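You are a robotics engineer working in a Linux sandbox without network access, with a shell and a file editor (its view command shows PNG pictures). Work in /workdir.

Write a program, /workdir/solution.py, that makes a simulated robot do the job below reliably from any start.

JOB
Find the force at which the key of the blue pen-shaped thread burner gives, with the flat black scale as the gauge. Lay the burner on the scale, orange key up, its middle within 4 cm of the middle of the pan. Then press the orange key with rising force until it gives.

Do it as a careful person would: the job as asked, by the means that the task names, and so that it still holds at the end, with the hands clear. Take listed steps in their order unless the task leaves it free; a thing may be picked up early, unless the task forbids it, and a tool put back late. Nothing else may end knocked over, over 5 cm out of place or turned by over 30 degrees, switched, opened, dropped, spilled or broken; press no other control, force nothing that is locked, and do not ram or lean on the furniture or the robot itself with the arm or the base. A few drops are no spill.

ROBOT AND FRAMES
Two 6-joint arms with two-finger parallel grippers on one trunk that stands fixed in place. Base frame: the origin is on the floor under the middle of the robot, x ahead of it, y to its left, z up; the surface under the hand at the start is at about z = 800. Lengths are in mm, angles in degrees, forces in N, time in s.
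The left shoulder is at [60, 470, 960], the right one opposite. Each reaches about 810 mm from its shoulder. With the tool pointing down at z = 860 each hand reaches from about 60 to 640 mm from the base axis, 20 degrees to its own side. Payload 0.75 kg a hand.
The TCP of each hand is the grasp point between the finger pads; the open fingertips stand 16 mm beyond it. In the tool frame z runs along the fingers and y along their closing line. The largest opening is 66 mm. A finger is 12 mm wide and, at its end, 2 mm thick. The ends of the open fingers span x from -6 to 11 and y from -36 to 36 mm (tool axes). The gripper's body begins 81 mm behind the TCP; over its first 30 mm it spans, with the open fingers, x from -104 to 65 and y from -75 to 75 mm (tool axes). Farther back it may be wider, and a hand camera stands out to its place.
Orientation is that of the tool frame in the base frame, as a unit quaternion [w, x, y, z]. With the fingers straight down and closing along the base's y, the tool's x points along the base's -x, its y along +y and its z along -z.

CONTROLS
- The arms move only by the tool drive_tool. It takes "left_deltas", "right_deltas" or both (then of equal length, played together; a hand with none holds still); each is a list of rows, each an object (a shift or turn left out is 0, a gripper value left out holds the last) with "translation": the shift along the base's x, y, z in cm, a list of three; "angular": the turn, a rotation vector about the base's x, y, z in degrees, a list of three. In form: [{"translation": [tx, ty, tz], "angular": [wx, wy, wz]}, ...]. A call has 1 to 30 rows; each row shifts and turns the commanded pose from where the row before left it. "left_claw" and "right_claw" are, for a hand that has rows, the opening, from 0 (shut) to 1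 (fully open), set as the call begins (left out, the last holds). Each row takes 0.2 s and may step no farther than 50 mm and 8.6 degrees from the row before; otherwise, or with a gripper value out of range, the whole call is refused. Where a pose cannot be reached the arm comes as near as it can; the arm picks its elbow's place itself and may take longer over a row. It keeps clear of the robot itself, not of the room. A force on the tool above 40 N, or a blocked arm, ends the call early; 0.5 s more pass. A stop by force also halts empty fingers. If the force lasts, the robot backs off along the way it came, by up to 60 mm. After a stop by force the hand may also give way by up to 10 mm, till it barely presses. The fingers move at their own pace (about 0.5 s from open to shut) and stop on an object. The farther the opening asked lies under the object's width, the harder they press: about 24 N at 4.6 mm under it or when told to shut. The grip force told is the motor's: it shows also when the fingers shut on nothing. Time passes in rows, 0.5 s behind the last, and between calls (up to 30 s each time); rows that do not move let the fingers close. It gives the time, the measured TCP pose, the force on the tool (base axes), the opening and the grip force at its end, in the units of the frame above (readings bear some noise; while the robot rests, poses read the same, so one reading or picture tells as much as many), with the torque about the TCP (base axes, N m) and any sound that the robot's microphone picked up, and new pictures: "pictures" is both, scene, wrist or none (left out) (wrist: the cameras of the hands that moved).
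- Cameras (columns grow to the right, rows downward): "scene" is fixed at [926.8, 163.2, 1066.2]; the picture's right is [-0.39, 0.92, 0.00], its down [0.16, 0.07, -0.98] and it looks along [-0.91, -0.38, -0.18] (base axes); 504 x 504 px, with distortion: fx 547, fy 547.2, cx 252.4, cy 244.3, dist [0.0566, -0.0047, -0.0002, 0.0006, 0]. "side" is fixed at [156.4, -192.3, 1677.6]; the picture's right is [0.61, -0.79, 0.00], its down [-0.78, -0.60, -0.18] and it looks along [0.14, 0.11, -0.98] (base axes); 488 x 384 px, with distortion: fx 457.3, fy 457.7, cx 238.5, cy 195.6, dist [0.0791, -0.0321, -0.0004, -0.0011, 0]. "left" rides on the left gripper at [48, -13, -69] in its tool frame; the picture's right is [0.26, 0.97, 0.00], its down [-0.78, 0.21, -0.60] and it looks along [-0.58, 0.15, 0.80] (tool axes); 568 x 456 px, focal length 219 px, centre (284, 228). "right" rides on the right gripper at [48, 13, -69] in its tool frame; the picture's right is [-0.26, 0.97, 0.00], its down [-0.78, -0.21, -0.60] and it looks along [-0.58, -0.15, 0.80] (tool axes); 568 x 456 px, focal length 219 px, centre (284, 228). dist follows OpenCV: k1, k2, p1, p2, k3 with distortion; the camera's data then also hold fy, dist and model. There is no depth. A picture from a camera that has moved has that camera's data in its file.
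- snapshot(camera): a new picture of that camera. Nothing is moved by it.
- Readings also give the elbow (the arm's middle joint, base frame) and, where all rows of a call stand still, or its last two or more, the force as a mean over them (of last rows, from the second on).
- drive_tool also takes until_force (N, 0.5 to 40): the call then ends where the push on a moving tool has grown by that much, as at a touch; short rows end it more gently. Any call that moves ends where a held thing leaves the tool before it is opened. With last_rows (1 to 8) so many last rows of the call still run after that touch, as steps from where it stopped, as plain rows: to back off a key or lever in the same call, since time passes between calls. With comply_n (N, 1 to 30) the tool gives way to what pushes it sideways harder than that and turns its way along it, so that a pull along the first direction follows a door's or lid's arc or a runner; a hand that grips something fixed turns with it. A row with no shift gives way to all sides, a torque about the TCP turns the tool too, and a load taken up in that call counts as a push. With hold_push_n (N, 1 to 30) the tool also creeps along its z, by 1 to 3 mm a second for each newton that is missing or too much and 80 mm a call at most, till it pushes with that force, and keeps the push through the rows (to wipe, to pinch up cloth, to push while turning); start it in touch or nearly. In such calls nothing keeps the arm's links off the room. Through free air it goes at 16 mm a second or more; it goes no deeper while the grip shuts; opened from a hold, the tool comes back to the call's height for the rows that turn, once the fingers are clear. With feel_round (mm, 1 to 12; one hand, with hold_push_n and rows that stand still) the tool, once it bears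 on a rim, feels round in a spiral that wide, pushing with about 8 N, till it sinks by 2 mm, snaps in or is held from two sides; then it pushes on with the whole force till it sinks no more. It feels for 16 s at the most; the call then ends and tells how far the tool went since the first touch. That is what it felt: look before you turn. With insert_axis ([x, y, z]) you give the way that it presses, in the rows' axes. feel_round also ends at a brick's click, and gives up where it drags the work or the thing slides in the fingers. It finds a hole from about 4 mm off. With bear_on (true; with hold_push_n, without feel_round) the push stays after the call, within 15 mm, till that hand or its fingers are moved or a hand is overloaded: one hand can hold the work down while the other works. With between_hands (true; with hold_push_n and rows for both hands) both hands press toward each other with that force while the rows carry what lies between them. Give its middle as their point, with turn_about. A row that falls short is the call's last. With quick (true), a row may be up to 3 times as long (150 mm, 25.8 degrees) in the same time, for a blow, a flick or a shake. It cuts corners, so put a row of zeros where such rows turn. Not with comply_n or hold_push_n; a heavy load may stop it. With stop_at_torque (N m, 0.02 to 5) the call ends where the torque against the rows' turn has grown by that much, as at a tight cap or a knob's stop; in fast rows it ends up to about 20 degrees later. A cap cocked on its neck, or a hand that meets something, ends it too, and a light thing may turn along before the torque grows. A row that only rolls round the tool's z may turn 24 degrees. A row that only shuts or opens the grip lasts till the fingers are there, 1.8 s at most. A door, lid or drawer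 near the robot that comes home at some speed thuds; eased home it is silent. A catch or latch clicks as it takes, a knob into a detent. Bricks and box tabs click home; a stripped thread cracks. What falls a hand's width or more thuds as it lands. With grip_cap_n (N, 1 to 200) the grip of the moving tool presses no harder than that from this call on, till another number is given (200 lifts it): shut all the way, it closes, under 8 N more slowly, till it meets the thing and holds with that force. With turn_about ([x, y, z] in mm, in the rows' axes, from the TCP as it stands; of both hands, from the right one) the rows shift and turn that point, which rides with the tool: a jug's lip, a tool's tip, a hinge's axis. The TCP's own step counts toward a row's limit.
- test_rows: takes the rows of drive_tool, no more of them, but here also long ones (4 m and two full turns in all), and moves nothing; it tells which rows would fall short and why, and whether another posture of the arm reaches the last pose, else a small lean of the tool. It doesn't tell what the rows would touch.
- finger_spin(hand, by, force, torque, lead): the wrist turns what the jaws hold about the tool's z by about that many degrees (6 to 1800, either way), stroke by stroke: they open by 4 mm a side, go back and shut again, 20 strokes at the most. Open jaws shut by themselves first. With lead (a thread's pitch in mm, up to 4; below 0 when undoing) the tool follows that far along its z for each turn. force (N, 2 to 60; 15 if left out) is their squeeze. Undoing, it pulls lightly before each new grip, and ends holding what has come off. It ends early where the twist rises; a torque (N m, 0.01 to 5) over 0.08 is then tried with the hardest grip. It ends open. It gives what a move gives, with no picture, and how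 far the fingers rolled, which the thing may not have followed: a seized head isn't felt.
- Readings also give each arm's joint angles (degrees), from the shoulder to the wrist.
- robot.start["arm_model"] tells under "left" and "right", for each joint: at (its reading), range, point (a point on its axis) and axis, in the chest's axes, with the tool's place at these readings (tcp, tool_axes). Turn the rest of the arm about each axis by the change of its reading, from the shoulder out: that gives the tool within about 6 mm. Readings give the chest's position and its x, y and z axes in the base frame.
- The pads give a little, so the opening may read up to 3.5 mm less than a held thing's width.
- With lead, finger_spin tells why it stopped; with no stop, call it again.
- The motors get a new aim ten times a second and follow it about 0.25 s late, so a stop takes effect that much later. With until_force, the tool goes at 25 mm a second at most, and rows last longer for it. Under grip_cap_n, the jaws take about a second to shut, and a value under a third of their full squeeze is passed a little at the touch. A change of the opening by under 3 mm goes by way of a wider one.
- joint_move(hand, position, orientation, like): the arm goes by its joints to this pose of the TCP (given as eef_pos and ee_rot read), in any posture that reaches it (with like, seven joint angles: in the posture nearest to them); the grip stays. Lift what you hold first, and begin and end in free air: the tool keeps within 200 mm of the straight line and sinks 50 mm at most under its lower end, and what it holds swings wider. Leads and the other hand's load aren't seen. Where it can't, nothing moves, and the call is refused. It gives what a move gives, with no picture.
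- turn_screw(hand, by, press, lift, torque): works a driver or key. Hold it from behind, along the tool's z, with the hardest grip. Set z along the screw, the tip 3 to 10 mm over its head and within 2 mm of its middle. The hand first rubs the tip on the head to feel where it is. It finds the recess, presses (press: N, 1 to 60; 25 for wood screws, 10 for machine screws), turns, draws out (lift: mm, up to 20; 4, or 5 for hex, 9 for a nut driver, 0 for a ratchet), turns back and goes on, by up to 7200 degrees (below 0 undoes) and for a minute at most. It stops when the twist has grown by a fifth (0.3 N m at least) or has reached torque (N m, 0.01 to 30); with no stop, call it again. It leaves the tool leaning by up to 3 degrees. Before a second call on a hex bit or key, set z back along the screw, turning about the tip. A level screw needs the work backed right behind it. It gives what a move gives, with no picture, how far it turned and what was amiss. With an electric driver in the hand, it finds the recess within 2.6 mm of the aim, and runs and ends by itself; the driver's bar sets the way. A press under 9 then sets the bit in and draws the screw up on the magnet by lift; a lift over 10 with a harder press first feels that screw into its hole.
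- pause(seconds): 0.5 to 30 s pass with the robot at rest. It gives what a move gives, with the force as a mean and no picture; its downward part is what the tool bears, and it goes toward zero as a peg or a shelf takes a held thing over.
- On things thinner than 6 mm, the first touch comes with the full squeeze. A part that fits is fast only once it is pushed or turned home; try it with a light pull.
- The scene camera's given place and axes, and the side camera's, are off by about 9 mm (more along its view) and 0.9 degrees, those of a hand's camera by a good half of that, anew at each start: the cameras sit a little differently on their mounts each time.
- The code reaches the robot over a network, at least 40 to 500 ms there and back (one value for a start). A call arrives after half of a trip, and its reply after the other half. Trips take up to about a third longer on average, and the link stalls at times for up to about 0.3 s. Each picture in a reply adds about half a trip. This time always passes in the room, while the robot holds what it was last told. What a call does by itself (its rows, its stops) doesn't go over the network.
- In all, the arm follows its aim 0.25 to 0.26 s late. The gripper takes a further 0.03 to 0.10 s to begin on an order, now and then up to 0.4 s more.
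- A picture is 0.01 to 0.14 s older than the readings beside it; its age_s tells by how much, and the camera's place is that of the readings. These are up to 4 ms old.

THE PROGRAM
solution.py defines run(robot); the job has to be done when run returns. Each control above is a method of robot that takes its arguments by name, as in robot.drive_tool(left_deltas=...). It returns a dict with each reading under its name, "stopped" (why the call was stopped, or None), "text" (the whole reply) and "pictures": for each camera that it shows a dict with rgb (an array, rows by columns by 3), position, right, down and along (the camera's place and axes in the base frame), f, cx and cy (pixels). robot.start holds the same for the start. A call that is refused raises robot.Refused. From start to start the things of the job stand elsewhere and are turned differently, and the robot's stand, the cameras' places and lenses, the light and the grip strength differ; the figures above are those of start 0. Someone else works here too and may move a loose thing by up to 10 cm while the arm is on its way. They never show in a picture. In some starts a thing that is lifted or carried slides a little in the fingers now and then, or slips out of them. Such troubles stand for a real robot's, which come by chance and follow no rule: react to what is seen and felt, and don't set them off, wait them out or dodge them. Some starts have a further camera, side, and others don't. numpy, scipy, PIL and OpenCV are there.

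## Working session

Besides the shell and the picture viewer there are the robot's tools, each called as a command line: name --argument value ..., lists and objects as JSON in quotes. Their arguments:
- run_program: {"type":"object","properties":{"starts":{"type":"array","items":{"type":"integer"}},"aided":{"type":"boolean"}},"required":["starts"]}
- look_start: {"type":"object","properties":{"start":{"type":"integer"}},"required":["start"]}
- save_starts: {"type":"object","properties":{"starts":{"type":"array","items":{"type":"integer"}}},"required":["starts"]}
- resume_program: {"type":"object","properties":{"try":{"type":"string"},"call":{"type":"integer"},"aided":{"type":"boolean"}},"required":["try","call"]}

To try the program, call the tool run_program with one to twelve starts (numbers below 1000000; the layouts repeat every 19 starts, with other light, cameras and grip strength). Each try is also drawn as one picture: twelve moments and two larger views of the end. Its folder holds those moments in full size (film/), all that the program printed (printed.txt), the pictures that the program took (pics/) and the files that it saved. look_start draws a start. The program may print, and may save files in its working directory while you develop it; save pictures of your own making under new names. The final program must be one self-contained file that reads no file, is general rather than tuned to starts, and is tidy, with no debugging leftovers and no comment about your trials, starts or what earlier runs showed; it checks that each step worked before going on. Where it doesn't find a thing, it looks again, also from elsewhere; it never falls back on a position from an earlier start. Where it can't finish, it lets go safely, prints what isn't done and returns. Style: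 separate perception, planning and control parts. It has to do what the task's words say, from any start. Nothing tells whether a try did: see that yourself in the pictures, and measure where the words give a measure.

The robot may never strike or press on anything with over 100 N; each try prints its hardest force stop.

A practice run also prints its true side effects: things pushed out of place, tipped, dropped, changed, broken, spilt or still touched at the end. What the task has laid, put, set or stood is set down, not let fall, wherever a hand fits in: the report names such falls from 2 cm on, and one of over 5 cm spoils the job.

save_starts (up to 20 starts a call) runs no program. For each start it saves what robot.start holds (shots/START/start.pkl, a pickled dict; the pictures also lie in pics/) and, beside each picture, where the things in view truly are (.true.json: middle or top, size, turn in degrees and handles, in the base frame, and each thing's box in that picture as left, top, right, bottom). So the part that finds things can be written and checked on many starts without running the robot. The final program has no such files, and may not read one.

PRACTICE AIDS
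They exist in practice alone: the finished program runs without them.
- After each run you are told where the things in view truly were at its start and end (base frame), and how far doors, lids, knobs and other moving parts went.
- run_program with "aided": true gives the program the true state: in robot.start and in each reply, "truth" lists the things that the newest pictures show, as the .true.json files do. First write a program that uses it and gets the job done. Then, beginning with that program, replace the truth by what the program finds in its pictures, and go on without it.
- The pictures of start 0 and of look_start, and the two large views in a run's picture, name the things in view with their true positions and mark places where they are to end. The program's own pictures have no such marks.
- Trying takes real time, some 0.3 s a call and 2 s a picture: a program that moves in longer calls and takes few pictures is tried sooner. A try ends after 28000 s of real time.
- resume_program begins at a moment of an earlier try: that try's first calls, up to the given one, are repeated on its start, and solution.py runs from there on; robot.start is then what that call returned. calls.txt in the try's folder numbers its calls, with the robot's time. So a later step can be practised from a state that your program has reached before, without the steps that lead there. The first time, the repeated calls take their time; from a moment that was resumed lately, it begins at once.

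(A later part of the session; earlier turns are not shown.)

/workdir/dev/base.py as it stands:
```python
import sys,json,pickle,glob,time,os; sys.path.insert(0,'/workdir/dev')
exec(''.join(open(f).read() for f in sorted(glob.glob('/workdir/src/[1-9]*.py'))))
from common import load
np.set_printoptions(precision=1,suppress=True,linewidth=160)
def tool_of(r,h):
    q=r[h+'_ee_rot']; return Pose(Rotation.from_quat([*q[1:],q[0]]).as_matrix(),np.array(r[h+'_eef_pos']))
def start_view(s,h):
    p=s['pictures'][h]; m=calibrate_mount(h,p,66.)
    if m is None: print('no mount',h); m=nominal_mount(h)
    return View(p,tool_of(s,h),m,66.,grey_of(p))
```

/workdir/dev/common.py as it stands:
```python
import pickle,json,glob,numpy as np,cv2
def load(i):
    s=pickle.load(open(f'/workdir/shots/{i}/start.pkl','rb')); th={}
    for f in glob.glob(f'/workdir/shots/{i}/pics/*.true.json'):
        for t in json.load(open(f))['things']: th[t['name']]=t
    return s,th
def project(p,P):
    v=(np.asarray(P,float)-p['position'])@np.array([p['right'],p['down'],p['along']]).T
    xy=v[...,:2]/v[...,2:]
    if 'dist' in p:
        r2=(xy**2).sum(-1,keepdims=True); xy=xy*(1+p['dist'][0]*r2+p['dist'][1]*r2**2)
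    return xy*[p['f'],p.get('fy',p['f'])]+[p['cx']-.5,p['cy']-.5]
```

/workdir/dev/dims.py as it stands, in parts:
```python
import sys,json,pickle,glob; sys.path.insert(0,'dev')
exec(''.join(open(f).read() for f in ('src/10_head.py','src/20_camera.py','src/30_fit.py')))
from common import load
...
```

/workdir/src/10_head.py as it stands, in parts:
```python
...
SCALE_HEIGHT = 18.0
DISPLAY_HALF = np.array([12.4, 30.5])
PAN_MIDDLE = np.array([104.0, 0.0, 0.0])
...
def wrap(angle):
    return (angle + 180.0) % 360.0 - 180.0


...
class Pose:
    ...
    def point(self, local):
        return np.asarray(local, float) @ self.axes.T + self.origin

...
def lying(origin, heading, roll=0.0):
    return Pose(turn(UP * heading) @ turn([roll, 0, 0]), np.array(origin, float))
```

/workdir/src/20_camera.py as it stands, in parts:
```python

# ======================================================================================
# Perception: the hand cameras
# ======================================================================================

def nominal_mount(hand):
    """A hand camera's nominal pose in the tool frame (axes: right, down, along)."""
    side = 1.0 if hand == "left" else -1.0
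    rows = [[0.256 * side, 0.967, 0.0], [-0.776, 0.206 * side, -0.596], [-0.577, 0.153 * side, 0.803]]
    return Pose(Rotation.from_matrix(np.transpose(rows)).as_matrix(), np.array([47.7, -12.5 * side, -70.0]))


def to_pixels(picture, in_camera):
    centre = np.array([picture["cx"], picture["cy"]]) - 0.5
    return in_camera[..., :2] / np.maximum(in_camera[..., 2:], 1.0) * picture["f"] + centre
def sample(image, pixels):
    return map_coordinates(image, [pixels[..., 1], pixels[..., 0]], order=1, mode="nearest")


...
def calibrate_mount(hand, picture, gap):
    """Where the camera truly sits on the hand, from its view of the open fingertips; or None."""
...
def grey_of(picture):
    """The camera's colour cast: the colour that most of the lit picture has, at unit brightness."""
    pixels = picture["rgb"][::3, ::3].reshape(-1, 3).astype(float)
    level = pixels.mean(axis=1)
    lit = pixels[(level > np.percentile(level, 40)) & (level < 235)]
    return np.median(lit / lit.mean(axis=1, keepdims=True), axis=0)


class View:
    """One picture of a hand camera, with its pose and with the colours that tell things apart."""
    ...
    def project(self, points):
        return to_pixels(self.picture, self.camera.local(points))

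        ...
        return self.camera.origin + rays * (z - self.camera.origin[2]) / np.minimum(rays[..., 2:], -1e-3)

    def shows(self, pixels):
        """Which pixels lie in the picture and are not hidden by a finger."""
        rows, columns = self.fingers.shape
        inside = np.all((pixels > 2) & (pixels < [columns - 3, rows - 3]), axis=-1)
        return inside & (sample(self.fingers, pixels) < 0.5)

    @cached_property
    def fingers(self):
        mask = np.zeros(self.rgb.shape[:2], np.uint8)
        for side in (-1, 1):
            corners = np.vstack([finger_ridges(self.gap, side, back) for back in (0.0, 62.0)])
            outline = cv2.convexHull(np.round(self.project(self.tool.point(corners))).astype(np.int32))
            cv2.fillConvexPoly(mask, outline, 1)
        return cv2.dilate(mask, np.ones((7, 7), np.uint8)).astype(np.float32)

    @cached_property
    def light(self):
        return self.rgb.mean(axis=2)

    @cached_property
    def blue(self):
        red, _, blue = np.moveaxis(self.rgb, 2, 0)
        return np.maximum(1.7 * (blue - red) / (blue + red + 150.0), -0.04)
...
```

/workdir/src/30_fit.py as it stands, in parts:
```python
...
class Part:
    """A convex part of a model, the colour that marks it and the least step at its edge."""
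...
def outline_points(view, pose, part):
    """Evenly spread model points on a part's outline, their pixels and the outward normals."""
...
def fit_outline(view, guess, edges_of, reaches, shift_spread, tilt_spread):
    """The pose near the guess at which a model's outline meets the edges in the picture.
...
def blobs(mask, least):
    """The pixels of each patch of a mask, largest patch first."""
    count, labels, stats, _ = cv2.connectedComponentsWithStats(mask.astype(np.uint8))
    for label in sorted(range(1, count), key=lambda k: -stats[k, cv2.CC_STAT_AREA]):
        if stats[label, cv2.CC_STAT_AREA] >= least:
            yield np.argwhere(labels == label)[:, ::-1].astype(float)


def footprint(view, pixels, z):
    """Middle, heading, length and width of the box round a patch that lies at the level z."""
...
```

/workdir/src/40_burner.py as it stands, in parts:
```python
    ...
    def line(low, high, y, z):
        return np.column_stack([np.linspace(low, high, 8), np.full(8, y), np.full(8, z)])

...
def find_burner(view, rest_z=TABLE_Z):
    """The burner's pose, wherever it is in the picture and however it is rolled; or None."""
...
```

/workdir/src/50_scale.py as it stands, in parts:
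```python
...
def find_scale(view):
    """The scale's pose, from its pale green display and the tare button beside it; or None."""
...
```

View /workdir/pics/g.png

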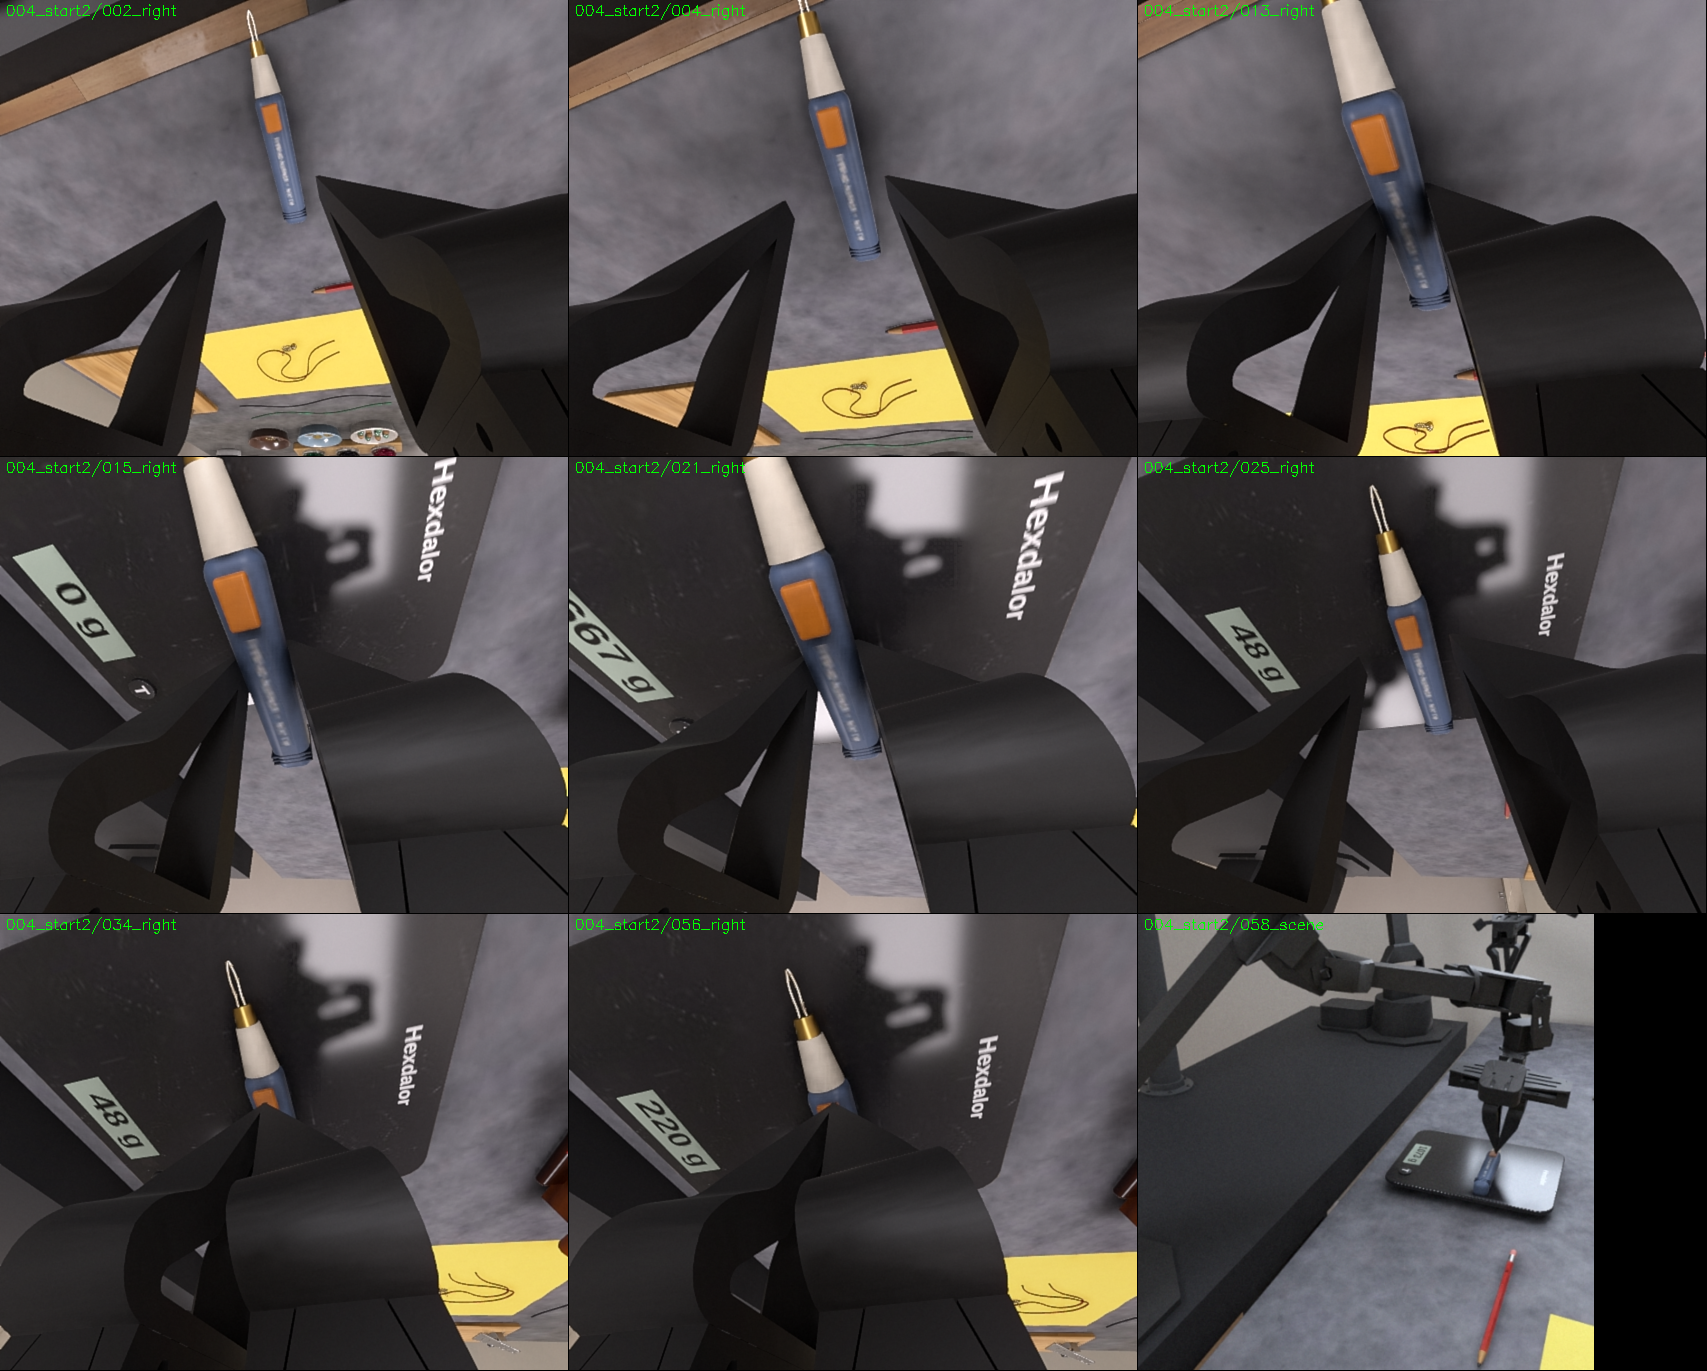

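```bash
cd /workdir; sed -i 's/DISPLAY_HALF = np.array(\[12.4, 30.5\])/DISPLAY_HALF = np.array([12.1, 30.1])/; /^import base64/d' src/10_head.py
cat > dev/glyphs.py <<'EOF'
exec(open('dev/base.py').read())
s,th=load(2); m=calibrate_mount('right',s['pictures']['right'],66.); grey=grey_of(s['pictures']['right'])
L=pickle.load(open('runs/004_start2/log.pkl','rb')); q0=None
TX={13:'0',14:'0',17:'_37',18:'_85',19:'__7',20:'_345',22:'48',24:'48',29:'48',46:'48',47:'169',48:'220',49:'896',50:'1073',51:'1031',52:'49'}
from collections import defaultdict
S=defaultdict(list)
K=40
for j,t in TX.items():
    r=L[j][1]
    v=View(r['pictures']['right'],tool_of(r,'right'),m,r['right_finger_gap'],grey)
    q0=q0 or find_scale(v)
    q,met=fit_outline(v,q0,display_edges,(9,5,2.5),6,2)
    n=len(t); w=.556*n+.889; em=min(21.6,51.6/w)
    for k,c in enumerate(t+'g'):
        if c=='_': continue
        cx=-w/2+.556*k+.278 if c!='g' else w/2-.305
        cy=-.105 if c!='g' else .08
        X,Y=np.meshgrid(np.arange(-16,16.1)/K,np.arange(-20,20.1)/K)
        P=np.stack([-(Y+cy)*em,-(X+cx)*em,0*X],-1)
        im=sample(v.picture['rgb'].mean(2),v.project(q.point(P)))
        im=np.clip((np.percentile(im,85)-im)/(np.percentile(im,85)-np.percentile(im,4)),0,1)
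        S[c].append(im)
rows=[]
for c in '0123456789g':
    a=S[c][:5]; rows.append(np.vstack(a+[0*a[0]]*(5-len(a))+[np.mean(S[c],0)]))
cv2.imwrite('pics/g.png',cv2.resize((255*np.hstack(rows)).astype(np.uint8),None,fx=4,fy=4))
pickle.dump(dict(S),open('dev/glyphs.pkl','wb'))
EOF
python dev/glyphs.py
```

```text
(no output)
```

View /workdir/pics/g.png

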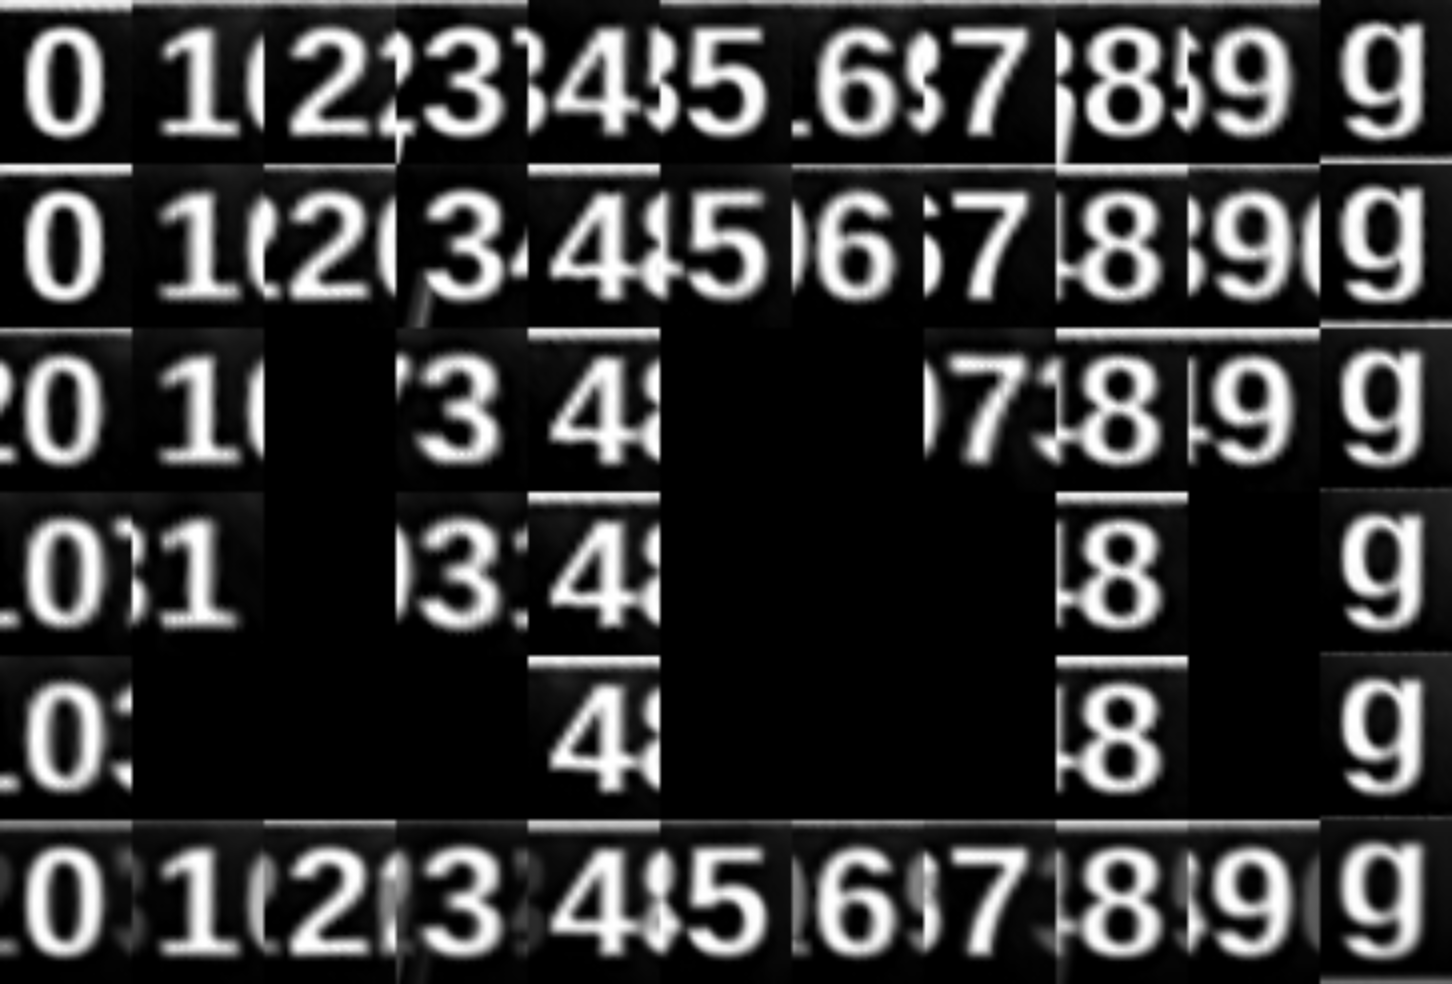

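```bash
cd /workdir; cat > dev/glyphs2.py <<'EOF'
import pickle,numpy as np
from scipy.ndimage import map_coordinates
S=pickle.load(open('dev/glyphs.pkl','rb')); rows=['']*14
for c in '0123456789g':
    m=np.mean(S[c],0); X,Y=np.meshgrid((np.arange(10)-4.5)*.056*40+16,(np.arange(14)-6.5)*.056*40+20)
    g=map_coordinates(m,[Y,X],order=1)
    for i in range(14): rows[i]+=''.join('.+#'[int(np.clip(round((v-.06)/.8*2),0,2))] for v in g[i])+' '
print('\n'.join(r.rstrip() for r in rows))
EOF
python dev/glyphs2.py
```

```text
.......... .......... .......... .......... .......... .......... .......... .......... .......... .......... ..+++..++.
..+####+.. ...+##+... ..+####+.. ..+####+.. .....+##+. .+#######. ..++###+.. .########. ..+####+.. ..+####... .+#######.
.+##+###.. .++###+... .+######+. .+##+###+. ....+###+. .+##+++++. .+######+. .########. .+##++##+. .+##+###.. +##+.+###.
.##+..##+. .+#+##+... +##+..###. .##+..+##. ....####+. .+#+...... .+#+..+++. ......+#+. .##+..+##. +##+..##+. ##+...+##.
+##+..+##. .+..##+... .++...+##. ......+##. ...##+##+. .+#+...... +##....... ......##.. .##+..+##. +##...+##. ##+...+##.
+##...+##. ....##+... ......##+. .....+##+. ..+#++##+. .###+##+.. +##++++... .....##+.. .+##..##+. +##...+##. ##+...+##.
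+##...+##. ....##+... .....+##+. ...+###+.. ..##..##+. .########. +#######+. ....+##... ..+####+.. +##+..+##. ###...+##.
+##...+##. ....##+... ....###+.. ...+####+. .+#...##+. .+++..+##. +##+..###. ....##+... .+##++##+. .########. +##+.+###.
+##...+##. ....##+... ..+###.... ......+##. +#+..+##+. .......##+ +##...+##. ...+##.... +##+..+##. ..+++++##. .###++###.
+##+..+##. ....##+... ..##+..... ......+##+ #########+ .......##+ +##...+##. ...##+.... +##...+##+ ......+#+. ..+++.+##.
.##+..##+. ....##+... .+##...... +##+..+##+ ++++++##++ .##+..+##. .##+..+#+. ...##+.... +##+..+##+ .++...##+. ......+#+.
.+##++##.. .+++###+++ +#######+. .#######+. ......##.. .+###+##+. .+##++##+. ..+##..... .###++##+. .###+###.. +##+.+##+.
..+###+... .+#######+ +########. ..+####+.. ......##.. ..+####+.. ..+###++.. ..+##..... ..+####+.. ..+###+... .+#####+..
.......... .......... .......... .......... .......... .......... .......... .......... .......... .......... ..........
```

```bash
cd /workdir; python dev/glyphs2.py > /tmp/gl.txt; python - <<'EOF'
gl=open('/tmp/gl.txt').read()
src='''

# ======================================================================================
# Perception: the scale and its display
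# ======================================================================================

DISPLAY = Part(np.array([[sx * DISPLAY_HALF[0], sy * DISPLAY_HALF[1], 0.0] for sx in (-1, 1) for sy in (-1, 1)]),
               "screen", 0.008)
GREEN_LEAST = 0.025

# The display's type, 0 to 9 and g. Measures of the type are in ems.
TYPE = """\\
'''+gl.rstrip('\n')+'''"""
DOT, DIGIT_WIDTH, UNIT_WIDTH = 0.056, 0.556, 0.889
DOTS = DOT * np.array([(column - 4.5, row - 6.5) for row in range(14) for column in range(10)])
NUDGES = DOT * np.array(list(itertools.product(np.arange(-1.5, 1.6, 0.5), repeat=2)))


def pattern(patches):
    """Glyph patches without their shading, at unit length."""
    plane = np.column_stack([np.ones(len(DOTS)), DOTS])
    rest = patches - patches @ np.linalg.pinv(plane).T @ plane.T
    return rest / np.maximum(np.linalg.norm(rest, axis=-1, keepdims=True), 1e-6)


def glyph_patterns():
    ink = np.array([[[".+#".index(dot) for dot in word] for word in line.split()] for line in TYPE.splitlines()], float)
    return pattern(gaussian_filter(ink.swapaxes(0, 1), (0.0, 0.6, 0.6)).reshape(11, -1))


GLYPHS = glyph_patterns()


def read_display(view, scale):
    """The grams that the display shows, or None if it cannot be read."""
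    grams, best = None, 0.7
    for count in (1, 2, 3, 4):
        width = DIGIT_WIDTH * count + UNIT_WIDTH
        em = min(21.6, 51.6 / width)
        cells = np.array([(DIGIT_WIDTH * (k + 0.5) - width / 2, -0.105) for k in range(count)]
                         + [(width / 2 - 0.305, 0.08)])
        right, down = np.moveaxis(em * (cells[:, None, None] + NUDGES[:, None] + DOTS), -1, 0)
        pixels = view.project(scale.point(np.stack([-down, -right, 0.0 * down], axis=-1)))
        if view.shows(pixels[:, len(NUDGES) // 2]).mean(axis=1).min() < 0.9:
            continue
        likeness = (pattern(-sample(view.sharp, pixels)) @ GLYPHS.T).max(axis=1)
        digits = likeness[:-1, :10]
        worst = min(digits.max(axis=1).min(), likeness[-1, 10])
        if worst > best:
            grams, best = int("".join(map(str, digits.argmax(axis=1)))), worst
    return grams


def display_edges(view, pose):
    points, pixels, normals = outline_points(view, pose, DISPLAY)
    clear = view.shows(pixels) & (np.abs(np.abs(points[:, :2]) - DISPLAY_HALF).max(axis=1) > 1.5)
    return [(DISPLAY, points[clear], pixels[clear], normals[clear])]


def track_scale(view, expected):
    """The scale's pose if its display is within a few millimetres of where it is expected, else None."""
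    pose, met = fit_outline(view, expected, display_edges, (9.0, 5.0, 2.5), 10.0, 3.0)
    return pose if met > 0.8 else None


def find_scale(view):
    """The scale's pose, from its pale green display and the way that the text on it runs; or None."""
    mask = cv2.morphologyEx(((view.green > GREEN_LEAST) & (view.light > 70)).astype(np.uint8),
                            cv2.MORPH_OPEN, np.ones((2, 2), np.uint8))
    mask = cv2.morphologyEx(mask, cv2.MORPH_CLOSE, np.ones((5, 5), np.uint8))
    for patch in itertools.islice(blobs(mask, 120), 12):
        middle, heading, length, width = footprint(view, patch, TABLE_Z + SCALE_HEIGHT)
        if not (40.0 < length < 85.0 and 17.0 < width < 40.0):
            continue
        pose, met = fit_outline(view, lying(middle, heading + 90.0), display_edges, (12.0, 8.0, 5.0, 2.5), 14.0, 3.0)
        for way in (pose, pose @ lying([0, 0, 0], 180.0)):
            if met > 0.7 and read_display(view, way) is not None:
                return way
    return None
'''
open('src/50_scale.py','w').write(src)
s=open('src/20_camera.py').read()
s+='''
    @cached_property
    def screen(self):
        return self.green + 0.15 * self.light / 255.0

    @cached_property
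    def sharp(self):
        return self.picture["rgb"].mean(axis=2)
'''
open('src/20_camera.py','w').write(s)
EOF
cat > dev/t1.py <<'EOF'
exec(open('dev/base.py').read())
rng=eval(sys.argv[1]); DD=[]
for i in rng:
    s,th=load(i); b=th['thread burner']; sc=th['tea scale pan']
    for h in HANDS:
        v=start_view(s,h); t=time.time(); p=find_burner(v); t1=time.time(); q=find_scale(v); t2=time.time()
        tb=lying(b['centre'],b['yaw']); vis=v.shows(v.project(tb.point([[-60,0,0],[0,0,0],[15,0,12],[40,0,0]]))).astype(int)
        ts=lying(np.array(sc['top'])-[104,0,0],0); vs=v.shows(v.project(ts.point([[-12,30,0],[12,30,0],[-12,-30,0],[12,-30,0]]))).astype(int)
        print(i,h[0],v.tool.origin.round(),vis,None if p is None else ((p.origin-b['centre']).round(),round(wrap(p.heading-b['yaw'])),round(p.roll)),'%.1f'%(t1-t),'|',vs,None if q is None else ((q.point(PAN_MIDDLE)-sc['top']).round(),round(q.heading),read_display(v,q)),'%.1f'%(t2-t1))
EOF
python dev/t1.py 'range(19)' | sed 's/array//g'
cat > dev/t4.py <<'EOF'
exec(open('dev/base.py').read())
s,th=load(2); m=calibrate_mount('right',s['pictures']['right'],66.); grey=grey_of(s['pictures']['right'])
L=pickle.load(open('runs/004_start2/log.pkl','rb')); q=None
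for j,(tag,r) in enumerate(L):
    if 'right' not in r.get('pictures',{}): continue
    v=View(r['pictures']['right'],tool_of(r,'right'),m,r['right_finger_gap'],grey)
    f=find_scale(v); q=(q and track_scale(v,q)) or f
    t=time.time(); print(j,f is not None,q and read_display(v,q),'%.2f'%(time.time()-t),end=' | ')
EOF
python dev/t4.py
```

```text
0 l [352.  35. 968.] [0 1 0 0] None 0.2 | [1 1 0 1] None 0.1
0 r [ 379. -340. 1090.] [0 1 1 1] None 0.0 | [0 0 0 0] None 0.0
1 l [339. 103. 998.] [1 1 1 1] (([-9.,  4.,  4.]), -1, 0) 0.1 | [1 1 1 1] (([-213.,    5.,    3.]), 179, 6) 0.1
1 r [ 322. -147. 1050.] [1 1 1 1] (([  1., -19.,  -3.]), 2, -1) 0.1 | [1 1 1 1] (([-214.,  -27.,  -11.]), -178, 6) 0.1
2 l [286. -47. 967.] [0 0 0 0] None 0.0 | [1 1 1 1] (([-215.,    2.,    5.]), 179, 6) 0.1
2 r [ 323. -348. 1092.] [1 1 1 1] (([22.,  6., -4.]), -2, -4) 0.1 | [0 0 0 0] None 0.1
3 l [287. -34. 967.] [0 0 0 0] None 0.0 | [1 1 1 1] (([-206.,   14.,    3.]), 179, 6) 0.1
3 r [ 325. -385. 1019.] [1 1 1 0] (([ 2.,  5., 11.]), 2, 2) 0.1 | [0 0 0 0] None 0.0
4 l [326. 139. 997.] [1 0 0 0] None 0.3 | [1 1 1 1] (([-5., -8.,  5.]), -1, 0) 0.1
4 r [ 266. -115. 1078.] [1 1 1 1] (([ 6., 14.,  5.]), 1, -1) 0.1 | [1 1 1 1] (([ 8.,  7., 17.]), -1, 0) 0.1
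5 l [ 284.   59. 1066.] [1 1 1 1] (([ 2.,  2., -1.]), 3, -3) 0.1 | [1 1 1 1] (([-213.,   -8.,    5.]), -177, 6) 0.1
5 r [ 311. -169. 1065.] [1 1 1 1] (([-9.,  9.,  8.]), -1, 0) 0.1 | [0 0 0 0] None 0.0
6 l [354. -10. 966.] [0 0 0 0] None 0.0 | [0 1 0 0] None 0.0
6 r [ 400. -424. 1014.] [0 0 0 0] (([ 695., -247.,    0.]), -119, -91) 0.3 | [0 0 0 0] None 0.1
7 l [ 313.  166. 1079.] [1 1 1 1] (([-12., -12.,  -8.]), -1, -2) 0.1 | [1 1 1 1] (([-13.,  -6.,   3.]), -1, 0) 0.1
7 r [341. -94. 969.] [1 1 1 1] (([-4., -3., -1.]), 0, -2) 0.1 | [0 0 0 0] None 0.0
8 l [ 341.   97. 1044.] [1 1 1 1] (([ 2., -8.,  4.]), -1, 1) 0.1 | [1 1 0 1] (([ 5., -7.,  1.]), -1, 0) 0.1
8 r [ 362. -210. 1045.] [1 1 1 1] (([  0., -16.,  -2.]), 0, -1) 0.1 | [0 0 0 0] None 0.0
9 l [288. -33. 967.] [0 0 0 0] None 0.0 | [1 1 1 1] (([-211.,  -13.,    8.]), -177, 6) 0.1
9 r [ 291. -355.  996.] [0 1 1 1] (([ 1., -6.,  2.]), -1, 1) 0.1 | [1 1 1 1] (([  6., -10.,  -2.]), -2, 0) 0.1
10 l [354. -11. 970.] [0 0 0 0] None 0.0 | [0 1 0 1] (([14.,  6., -1.]), 1, 0) 0.1
10 r [ 397. -449. 1006.] [0 0 0 0] (([ 771., -300.,    3.]), 113, 90) 0.3 | [0 0 0 0] None 0.0
11 l [349.  61. 968.] [0 0 0 0] (([ 12.,  27., -13.]), 1, -8) 0.1 | [1 1 1 1] (([ 4., 25., -2.]), 2, 0) 0.1
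11 r [ 398. -369. 1022.] [1 0 0 0] (([ 738., -287.,   -0.]), 5, 90) 0.6 | [0 0 0 0] None 0.0
12 l [352.  44. 996.] [1 0 0 0] None 0.0 | [1 1 1 1] (([ 4., 11., 10.]), 2, 0) 0.1
12 r [ 294. -198. 1098.] [1 1 1 1] (([-2., 12.,  5.]), -3, -4) 0.1 | [1 1 1 1] (([-197.,   13.,   13.]), 177, 6) 0.1
13 l [ 282.   68. 1066.] [1 1 1 1] (([-11.,  -6.,   6.]), -2, 1) 0.1 | [1 1 1 1] (([ -1., -10.,  11.]), -2, 0) 0.1
13 r [ 352. -226.  997.] [1 1 1 0] None 0.4 | [0 0 0 0] None 0.0
14 l [350.  51. 968.] [0 0 0 0] None 0.0 | [1 1 0 1] None 0.1
14 r [ 379. -285. 1011.] [0 0 0 0] None 0.0 | [0 0 0 0] None 0.0
15 l [ 332.  125. 1018.] [0 1 1 1] None 0.4 | [1 1 1 1] (([-229.,  -34.,    9.]), -175, 6) 0.1
15 r [ 328. -132.  999.] [1 1 1 1] (([ 4., -7., -2.]), -1, -2) 0.1 | [0 0 0 0] None 0.0
16 l [ 346.   78. 1008.] [0 1 1 1] None 0.0 | [0 1 0 1] None 0.0
16 r [ 304. -183. 1098.] [1 1 1 1] (([12., -9.,  2.]), 0, 1) 0.1 | [0 1 0 1] (([-194.,   -9.,   -6.]), 179, 6) 0.1
17 l [386. 161. 970.] [0 0 0 0] None 0.3 | [0 0 0 0] None 0.1
17 r [ 363. -207. 1019.] [1 1 1 1] (([-0., -4., -2.]), 2, -1) 0.1 | [0 0 0 0] None 0.0
18 l [287. -46. 970.] [1 1 1 1] (([-4., 21., -6.]), -2, -1) 0.1 | [1 1 1 1] (([-206.,   25.,   11.]), 178, 6) 0.1
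18 r [ 281. -345. 1038.] [1 1 1 1] (([5., 3., 3.]), -3, 0) 0.1 | [0 0 0 0] None 0.0
1 False None 0.00 | 3 False None 0.00 | 10 False None 0.00 | 11 False None 0.00 | 12 False None 0.00 | 13 True 6 0.02 | 14 True 6 0.02 | 15 True 6 0.01 | 16 True 6 0.01 | 17 False None 0.01 | 18 False None 0.01 | 19 False None 0.01 | 20 False None 0.01 | 22 True None 0.02 | 24 True None 0.01 | 29 True None 0.01 | 30 True None 0.02 | 31 True None 0.02 | 32 True None 0.02 | 33 True None 0.02 | 34 True None 0.01 | 35 True None 0.01 | 36 True None 0.02 | 37 True None 0.02 | 38 True None 0.02 | 39 True None 0.02 | 40 True None 0.02 | 41 True None 0.01 | 42 True None 0.02 | 43 True None 0.02 | 44 True None 0.01 | 45 True None 0.01 | 46 True None 0.02 | 47 True None 0.02 | 48 True None 0.02 | 49 True None 0.02 | 50 True None 0.02 | 51 True None 0.02 | 52 True None 0.02 | 
```

```bash
cd /workdir; python - <<'EOF'
s=open('src/50_scale.py').read()
s=s.replace('''def read_display(view, scale):
    """The grams that the display shows, or None if it cannot be read."""
    grams, best = None, 0.7
''','''def decipher(view, scale):
    """How well the likeliest number fits the display, from 0 to 1, and that number."""
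    grams, best = 0, 0.0
''').replace('''    return grams


def display_edges''','''    return best, grams


def read_display(view, scale):
    """The grams that the display shows, or None if it cannot be read."""
    likeness, grams = decipher(view, scale)
    return grams if likeness > LEGIBLE else None


def display_edges''').replace('''        for way in (pose, pose @ lying([0, 0, 0], 180.0)):
            if met > 0.7 and read_display(view, way) is not None:
                return way
''','''        pose = max(pose, pose @ lying([0, 0, 0], 180.0), key=lambda way: decipher(view, way))
        if met > 0.7 and read_display(view, pose) is not None:
            return pose
''').replace('GREEN_LEAST = 0.025','GREEN_LEAST, LEGIBLE = 0.025, 0.75')
open('src/50_scale.py','w').write(s)
EOF
cat > dev/t5.py <<'EOF'
exec(open('dev/base.py').read())
for i in range(19):
    s,th=load(i); sc=th['tea scale pan']
    for h in HANDS:
        v=start_view(s,h); q=find_scale(v)
        if q: print(i,h[0],round(q.heading),'%.2f %d'%decipher(v,q),'%.2f %d'%decipher(v,q@lying([0,0,0],180)),'d',round(np.linalg.norm(q.origin-v.camera.origin)),end=' | ')
EOF
python dev/t5.py; echo; sed -i "s/q and read_display(v,q),'%.2f'%(time.time()-t)/q and '%.2f %d'%decipher(v,q), q and '%.2f %d'%decipher(v,q@lying([0,0,0],180))/" dev/t4.py; python dev/t4.py
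```

```text
1 l -1 0.92 0 0.73 6 d 256 | 1 r 2 0.91 0 0.72 6 d 382 | 2 l -1 0.95 0 0.71 6 d 209 | 3 l -1 0.92 0 0.72 6 d 211 | 4 l -1 0.94 0 0.69 6 d 251 | 4 r -1 0.93 0 0.67 6 d 405 | 5 l 3 0.93 0 0.71 6 d 314 | 7 l -1 0.93 0 0.70 6 d 325 | 8 l -1 0.90 0 0.66 6 d 311 | 9 l 3 0.94 0 0.70 6 d 239 | 9 r -2 0.87 0 0.67 6 d 333 | 10 l 1 0.92 0 0.68 6 d 220 | 11 l 2 0.93 0 0.69 6 d 229 | 12 l 2 0.93 0 0.69 6 d 244 | 12 r -3 0.94 0 0.71 6 d 460 | 13 l -2 0.93 0 0.69 6 d 330 | 15 l 5 0.93 0 0.70 6 d 279 | 16 r -1 0.91 0 0.72 6 d 412 | 18 l -2 0.92 0 0.71 6 d 225 | 
1 False None None | 3 False None None | 10 False None None | 11 False None None | 12 False None None | 13 True 0.94 0 0.71 6 | 14 True 0.94 0 0.70 6 | 15 True 0.94 0 0.70 6 | 16 True 0.93 0 0.70 6 | 17 False 0.30 3 0.15 0 | 18 False 0.15 8 0.34 4 | 19 False 0.33 6 0.11 0 | 20 False 0.17 4 0.20 2 | 22 True 0.95 48 0.44 1 | 24 True 0.95 48 0.45 1 | 29 True 0.96 48 0.44 1 | 30 True 0.96 48 0.44 1 | 31 True 0.95 48 0.44 1 | 32 True 0.95 48 0.44 1 | 33 True 0.95 48 0.44 1 | 34 True 0.96 48 0.43 1 | 35 True 0.96 48 0.44 1 | 36 True 0.95 48 0.43 1 | 37 True 0.96 48 0.45 1 | 38 True 0.95 48 0.44 1 | 39 True 0.95 48 0.44 1 | 40 True 0.95 48 0.44 1 | 41 True 0.96 48 0.45 1 | 42 True 0.95 48 0.44 1 | 43 True 0.95 48 0.45 1 | 44 True 0.95 48 0.44 1 | 45 True 0.95 48 0.44 1 | 46 True 0.96 48 0.44 1 | 47 True 0.96 169 0.49 14 | 48 True 0.96 220 0.35 14 | 49 True 0.96 896 0.40 16 | 50 True 0.96 1073 0.43 617 | 51 True 0.96 1031 0.39 611 | 52 True 0.96 49 0.52 1 | 
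```

```bash
cd /workdir; sed -i 's/LEGIBLE = 0.025, 0.75/LEGIBLE = 0.025, 0.8/' src/50_scale.py; cat > dev/t6.py <<'EOF'
exec(open('dev/base.py').read())
s,th=load(0); print(s.keys()); print(s['arm_model']['right'])
for i in range(19):
    s,th=load(i); b=th['thread burner']; sc=th['tea scale pan']
    bp=lying(b['centre'],b['yaw']); g=bp.point([GRIP_X,0,0]); so=np.array(sc['top'])-[104,0,0]
    def dscale(p): 
        l=p[:2]-so[:2]; return np.linalg.norm(np.maximum(0,np.maximum(SCALE_SPAN[0]-l,l-SCALE_SPAN[1])))
    pen=[t for k,t in th.items() if 'pencil' in k]
    print(i,s['chest position'],s['arm_model']['right']['joints'][0]['point'] if 'joints' in s['arm_model']['right'] else '', 'pan',sc['top'],'b',b['centre'],b['yaw'],'grip-scale',round(dscale(g)),[(p['centre'],p['yaw'],p['size'][0]) for p in pen])
EOF
python dev/t6.py; cat runs/006_start11/printed.txt | cut -c1-200 | head -40
```

```text
dict_keys(['stopped', 'text', 'time_s', 'left_eef_pos', 'left_ee_rot', 'left_force', 'left_moment', 'left_finger_gap', 'left_grip_force', 'left_joint angles', 'left_elbow', 'right_eef_pos', 'right_ee_rot', 'right_force', 'right_moment', 'right_finger_gap', 'right_grip_force', 'right_joint angles', 'right_elbow', 'chest position', 'chest axes', 'pictures', 'arm_model'])
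{'at': [22.17, -2.29, 0.0, 87.09, -0.04, 95.8, 22.06], 'range': [[-175.0, 175.0], [-104.0, 70.0], [0.0, 0.0], [2.0, 178.0], [-175.0, 175.0], [-105.0, 126.0], [-175.0, 175.0]], 'point': [[60.0, -470.0, -48.0], [60.0, -470.0, 0.0], [60.0, -470.0, 0.0], [104.0, -452.1, 302.1], [288.5, -376.9, 320.3], [380.7, -339.3, 329.3], [379.7, -339.8, 224.6]], 'axis': [[0.0, 0.0, 1.0], [-0.3774, 0.926, 0.0], [0.0, 0.0, 0.0], [-0.3774, 0.926, 0.0], [0.9222, 0.3759, 0.0906], [-0.3774, 0.9261, -0.0006], [-0.0095, -0.0046, -0.9999]], 'slides': [False, False, False, False, False, False, False], 'tcp': [378.9, -340.2, 129.6], 'tool_axes': [[-1.0, -0.0012, 0.0087], [-0.0012, 1.0, -0.0046], [-0.0087, -0.0046, -1.0]]}
0 [-0.1, -0.0, 960.0]  pan [368.0, 52.0, 818.0] b [331.0, -183.0, 809.0] -29.0 grip-scale 143 [([430.0, -188.0, 804.0], -90.0, 172.0)]
1 [-0.1, 0.0, 959.9]  pan [415.0, 100.0, 818.0] b [396.0, -77.0, 809.0] -58.0 grip-scale 80 [([477.0, -140.0, 804.0], -90.0, 172.0)]
2 [-0.1, -0.2, 960.2]  pan [368.0, -37.0, 818.0] b [259.0, -354.0, 809.0] 177.0 grip-scale 233 [([430.0, -277.0, 804.0], -90.0, 172.0)]
3 [0.0, -0.1, 960.0]  pan [368.0, -40.0, 818.0] b [259.0, -347.0, 809.0] 130.0 grip-scale 233 [([430.0, -280.0, 804.0], -90.0, 172.0)]
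4 [-0.3, -0.0, 960.0]  pan [368.0, 141.0, 818.0] b [265.0, -62.0, 809.0] 175.0 grip-scale 119 [([430.0, -99.0, 804.0], -90.0, 172.0)]
5 [-0.1, -0.1, 960.0]  pan [325.0, 50.0, 818.0] b [310.0, -100.0, 809.0] -142.0 grip-scale 56 [([387.0, -190.0, 804.0], -90.0, 172.0)]
6 [-0.1, 0.1, 960.1]  pan [368.0, -11.0, 818.0] b [279.0, -251.0, 809.0] -49.0 grip-scale 144 []
7 [0.1, -0.1, 960.0]  pan [418.0, 186.0, 818.0] b [376.0, -50.0, 809.0] 74.0 grip-scale 164 [([480.0, -54.0, 804.0], -90.0, 172.0)]
8 [0.0, 0.0, 960.0]  pan [368.0, 41.0, 818.0] b [366.0, -125.0, 809.0] -55.0 grip-scale 70 [([430.0, -199.0, 804.0], -90.0, 172.0)]
9 [0.1, 0.2, 960.0]  pan [418.0, -126.0, 818.0] b [318.0, -291.0, 809.0] 169.0 grip-scale 83 [([480.0, -366.0, 804.0], -90.0, 172.0)]
10 [0.3, -0.2, 960.2]  pan [368.0, -5.0, 818.0] b [266.0, -263.0, 809.0] -106.0 grip-scale 160 []
11 [0.1, 0.0, 959.9]  pan [418.0, 23.0, 818.0] b [326.0, -191.0, 809.0] 155.0 grip-scale 135 [([480.0, -217.0, 804.0], -90.0, 172.0)]
12 [0.0, -0.1, 959.9]  pan [408.0, 100.0, 818.0] b [270.0, -187.0, 809.0] -144.0 grip-scale 194 [([470.0, -140.0, 804.0], -90.0, 172.0)]
13 [0.0, -0.2, 960.0]  pan [368.0, 169.0, 818.0] b [311.0, -127.0, 809.0] 129.0 grip-scale 222 [([430.0, -71.0, 804.0], -90.0, 172.0)]
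14 [0.1, -0.0, 960.3]  pan [368.0, 88.0, 818.0] b [255.0, -118.0, 809.0] 128.0 grip-scale 132 [([430.0, -152.0, 804.0], -90.0, 172.0)]
15 [0.1, 0.0, 960.0]  pan [368.0, 220.0, 818.0] b [314.0, -88.0, 809.0] 9.0 grip-scale 225 [([430.0, -20.0, 804.0], -90.0, 172.0)]
16 [-0.1, -0.2, 960.0]  pan [366.0, 50.0, 818.0] b [345.0, -133.0, 809.0] 36.0 grip-scale 106 [([428.0, -190.0, 804.0], -90.0, 172.0)]
17 [-0.2, 0.0, 960.1]  pan [368.0, 163.0, 818.0] b [303.0, -91.0, 809.0] -122.0 grip-scale 157 [([430.0, -77.0, 804.0], -90.0, 172.0)]
18 [0.1, -0.0, 959.9]  pan [368.0, -20.0, 818.0] b [269.0, -214.0, 809.0] -102.0 grip-scale 95 [([430.0, -260.0, 804.0], -90.0, 172.0)]
1 park d=[-49.  319.4  31.6] left t 3.2 p [ 301.6  377.5 1005.7] r [ 0.   0.5 -0.1] F [9.6, -5.5, 1.7] gap 66.1 0.0 None []
2  d=[ -99.6  280.5 -122.2] right t 6.7 p [298.  -94.3 901.9] r [ -1.4  -0.5 -94.9] F [-7.9, -13.9, -0.4] gap 66.1 0.1 None []
3 r540 d=[47.7 76.3  0. ] right t 8.2 p [346.  -15.8 899. ] r [ -1.3  -0.6 -94.9] F [-12.6, -21.4, -3.5] gap 66.1 0.0 None []
4   dn d=[  0.   0. -25.] right t 9.0 p [348.3 -12.  880.1] r [ -0.8  -0.4 -94.9] F [4.1, 4.9, 4.9] gap 66.1 0.0 None []
5   up d=[ 0.  0. 35.] right t 10.0 p [345.3 -16.8 892. ] r [ -3.1  -1.  -95. ] F [-4.4, -7.3, -6.7] gap 66.1 0.1 None []
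6 r560 d=[ 10.6  17.  -10. ] right t 10.9 p [356.2   1.1 899.8] r [ -1.4  -0.6 -95.1] F [-16.1, -24.4, -3.6] gap 66.1 0.1 None []
7   dn d=[  0.   0. -25.] right t 11.7 p [357.9   4.2 879.9] r [ -0.8  -0.4 -94.9] F [3.1, 5.0, 6.1] gap 66.1 0.0 None []
8   up d=[ 0.  0. 35.] right t 12.8 p [355.5   0.1 896.1] r [ -2.7  -0.9 -95. ] F [-9.3, -13.9, -5.4] gap 66.1 0.1 None []
9 r575 d=[  7.9  12.7 -10. ] right t 13.6 p [364.1  14.  897.6] r [ -1.4  -0.5 -95.1] F [-15.9, -26.3, -4.2] gap 66.1 0.1 None []
10   dn d=[  0.   0. -25.] right t 14.5 p [365.6  16.5 878.9] r [ -0.8  -0.4 -95.1] F [3.1, 7.1, 5.6] gap 66.1 0.0 None []
11   up d=[ 0.  0. 35.] right t 15.5 p [364.9  15.2 908.1] r [ -1.3  -0.5 -95.1] F [-17.2, -27.7, -4.5] gap 66.1 0.1 None []
12 r590 d=[  7.9  12.7 -10. ] right t 16.4 p [371.   24.9 899. ] r [ -1.4  -0.5 -95.1] F [-8.4, -13.2, -0.5] gap 66.1 0.0 None []
13   dn d=[  0.   0. -25.] right t 17.3 p [368.7  21.5 853.2] r [ -3.6  -1.2 -95. ] F [19.3, 29.6, -0.9] gap 66.1 0.1 None []
14   up d=[ 0.  0. 35.] right t 18.3 p [369.9  23.5 909.6] r [ -1.3  -0.5 -95.1] F [-7.0, -10.8, 0.5] gap 66.1 0.1 None []
15 in d=[-47.7 -76.3 -10. ] right t 19.9 p [322.9 -52.2 887.7] r [ -3.1  -1.  -94.9] F [11.2, 19.5, -1.0] gap 66.1 0.0 None []
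{'stopped': None, 'text': 'right hand would fall short: row 2, 3 (row 2: the arm is stretched; short by 8.0 mm and 0.0 degrees; no clear posture reaches the last pose from here)', 'right hand would fa
{'stopped': None, 'text': 'every row is in reach', 'every row is in reach': ''}
16 beyond d=[ 74.2 118.7   0. ] right t 21.8 p [371.5  24.6 899.8] r [ -1.4  -0.5 -94.9] F [-9.7, -12.2, -0.1] gap 66.1 0.1 None []
17 in d=[ -74.2 -118.7    0. ] right t 23.7 p [297.7 -92.1 892.3] r [ -2.8  -0.9 -95. ] F [10.6, 14.6, -1.8] gap 66.1 0.1 None []
18 park d=[ -25. -334.  100.] right t 27.2 p [ 274.  -422.6 1003.5] r [-0.2  0.5  0. ] F [9.5, 2.1, 0.9] gap 66.1 0.1 None []
19 park d=[0. 0. 0.] right t 28.0 p [ 273.3 -423.6 1003.5] r [-0.1  0.7  0. ] F [8.4, 2.9, -0.3] gap 66.1 0.1 None []
20  d=[  -1.5 -291.6 -100. ] left t 31.5 p [298.2  94.  907.4] r [ 0.9 -0.9 94.7] F [-7.7, 12.8, -1.2] gap 66.1 0.1 None []
21 r540 d=[ 47.7 -76.3   0. ] left t 32.9 p [343.8  15.6 904.8] r [ 0.9 -1.  94.8] F [-10.6, 17.5, -1.9] gap 66.1 0.0 None []
22   dn d=[  0.   0. -25.] left t 33.7 p [345.8  13.5 883.2] r [ 0.5 -0.9 94.8] F [0.6, -2.2, 5.6] gap 66.1 0.0 None []
23   up d=[ 0.  0. 35.] left t 34.8 p [344.4  15.2 900.8] r [ 2.4 -1.4 94.8] F [-5.0, 7.5, -5.5] gap 66.1 0.1 None []
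24 r560 d=[ 10.6 -17.  -10. ] left t 35.6 p [355.2  -2.6 904.5] r [ 1.  -1.  94.8] F [-13.7, 19.9, -3.1] gap 66.1 0.1 None []
25   dn d=[  0.   0. -25.] left t 36.5 p [356.7  -4.8 883. ] r [ 0.6 -0.9 94.8] F [2.2, -2.8, 5.0] gap 66.1 0.0 None []
26   up d=[ 0.  0. 35.] left t 37.6 p [355.6  -3.1 903.8] r [ 1.9 -1.4 94.8] F [-8.3, 12.1, -4.6] gap 66.1 0.2 None []
27 r575 d=[  7.9 -12.7 -10. ] left t 38.4 p [364.3 -16.4 904.1] r [ 1.  -1.  94.8] F [-14.6, 24.1, -4.1] gap 66.1 0.1 None []
28   dn d=[  0.   0. -25.] left t 39.2 p [364.3 -16.1 882.3] r [ 0.6 -0.9 94.8] F [2.2, -3.9, 4.2] gap 66.1 0.0 None []
29   up d=[ 0.  0. 35.] left t 40.3 p [363.7 -15.7 909.2] r [ 1.4 -1.2 94.8] F [-13.7, 19.7, -4.4] gap 66.1 0.1 None []
30 r590 d=[  7.9 -12.7 -10. ] left t 41.1 p [368.6 -23.1 902.6] r [ 1.9 -1.4 94.8] F [-6.0, 7.5, 0.6] gap 66.1 0.0 None []
31   dn d=[  0.   0. -25.] left t 42.0 p [367.7 -21.2 864.8] r [ 2.6 -1.4 94.8] F [14.9, -24.8, -0.6] gap 66.1 0.1 None []
32   up d=[ 0.  0. 35.] left t 43.0 p [367.3 -21.2 908.5] r [ 2.1 -1.4 94.8] F [-4.4, 7.2, 0.2] gap 66.1 0.0 None []
33 in d=[-47.7  76.3 -10. ] left t 44.5 p [322.5  52.8 896.7] r [ 1.9 -1.3 94.8] F [7.3, -13.6, -2.1] gap 66.1 0.2 None []
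{'stopped': None, 'text': 'left hand would fall short: row 2, 3 (row 2: the arm is stretched; short by 8.0 mm and 0.0 degrees; no clear posture reaches the last pose from here)', 'left hand would fall
{'stopped': None, 'text': 'every row is in reach', 'every row is in reach': ''}
34 beyond d=[  74.2 -118.7    0. ] left t 46.5 p [368.2 -24.2 898.2] r [ 2.2 -1.3 94.7] F [-0.6, -0.3, 1.5] gap 66.1 0.1 None []
35 in d=[-74.2 118.7   0. ] left t 48.5 p [295.5  97.9 894. ] r [ 3.1 -1.7 94.8] F [8.7, -13.7, -2.1] gap 66.1 0.1 None []
36 park d=[-25. 334. 100.] left t 52.0 p [ 270.9  425.7 1008.8] r [-0.2  0.8  0.1] F [9.1, -2.5, -0.6] gap 66.1 0.1 None []
```

```bash
cd /workdir; cat > dev/t7.py <<'EOF'
exec(open('dev/base.py').read())
T=[];U=[]
for i,h in ((1,'right'),(4,'right'),(7,'left'),(12,'right'),(13,'left'),(5,'left'),(16,'right'),(8,'left')):
    s,th=load(i); v=start_view(s,h)
    X,Y=np.meshgrid(np.arange(480,140,-2.),np.arange(160,-220,-2.),indexing='ij')
    px=v.project(np.stack([X,Y,0*X+800],-1)); ok=v.shows(px)
    im=np.stack([sample(v.rgb[...,k],px) for k in range(3)],-1)
    lg=np.log(im+20); g=np.linalg.norm(gaussian_filter(lg,(1,1,0))-gaussian_filter(lg,(5,5,0)),axis=-1)
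    im[~ok]=(255,0,255); T.append(im[...,::-1]); U.append(np.repeat((g*ok*600)[...,None],3,-1))
cv2.imwrite('pics/g.png',cv2.resize(np.clip(np.vstack([np.hstack(T[:4]),np.hstack(U[:4]),np.hstack(T[4:]),np.hstack(U[4:])]),0,255).astype(np.uint8),None,fx=2,fy=2))
EOF
python dev/t7.py
```

```text
(no output)
```

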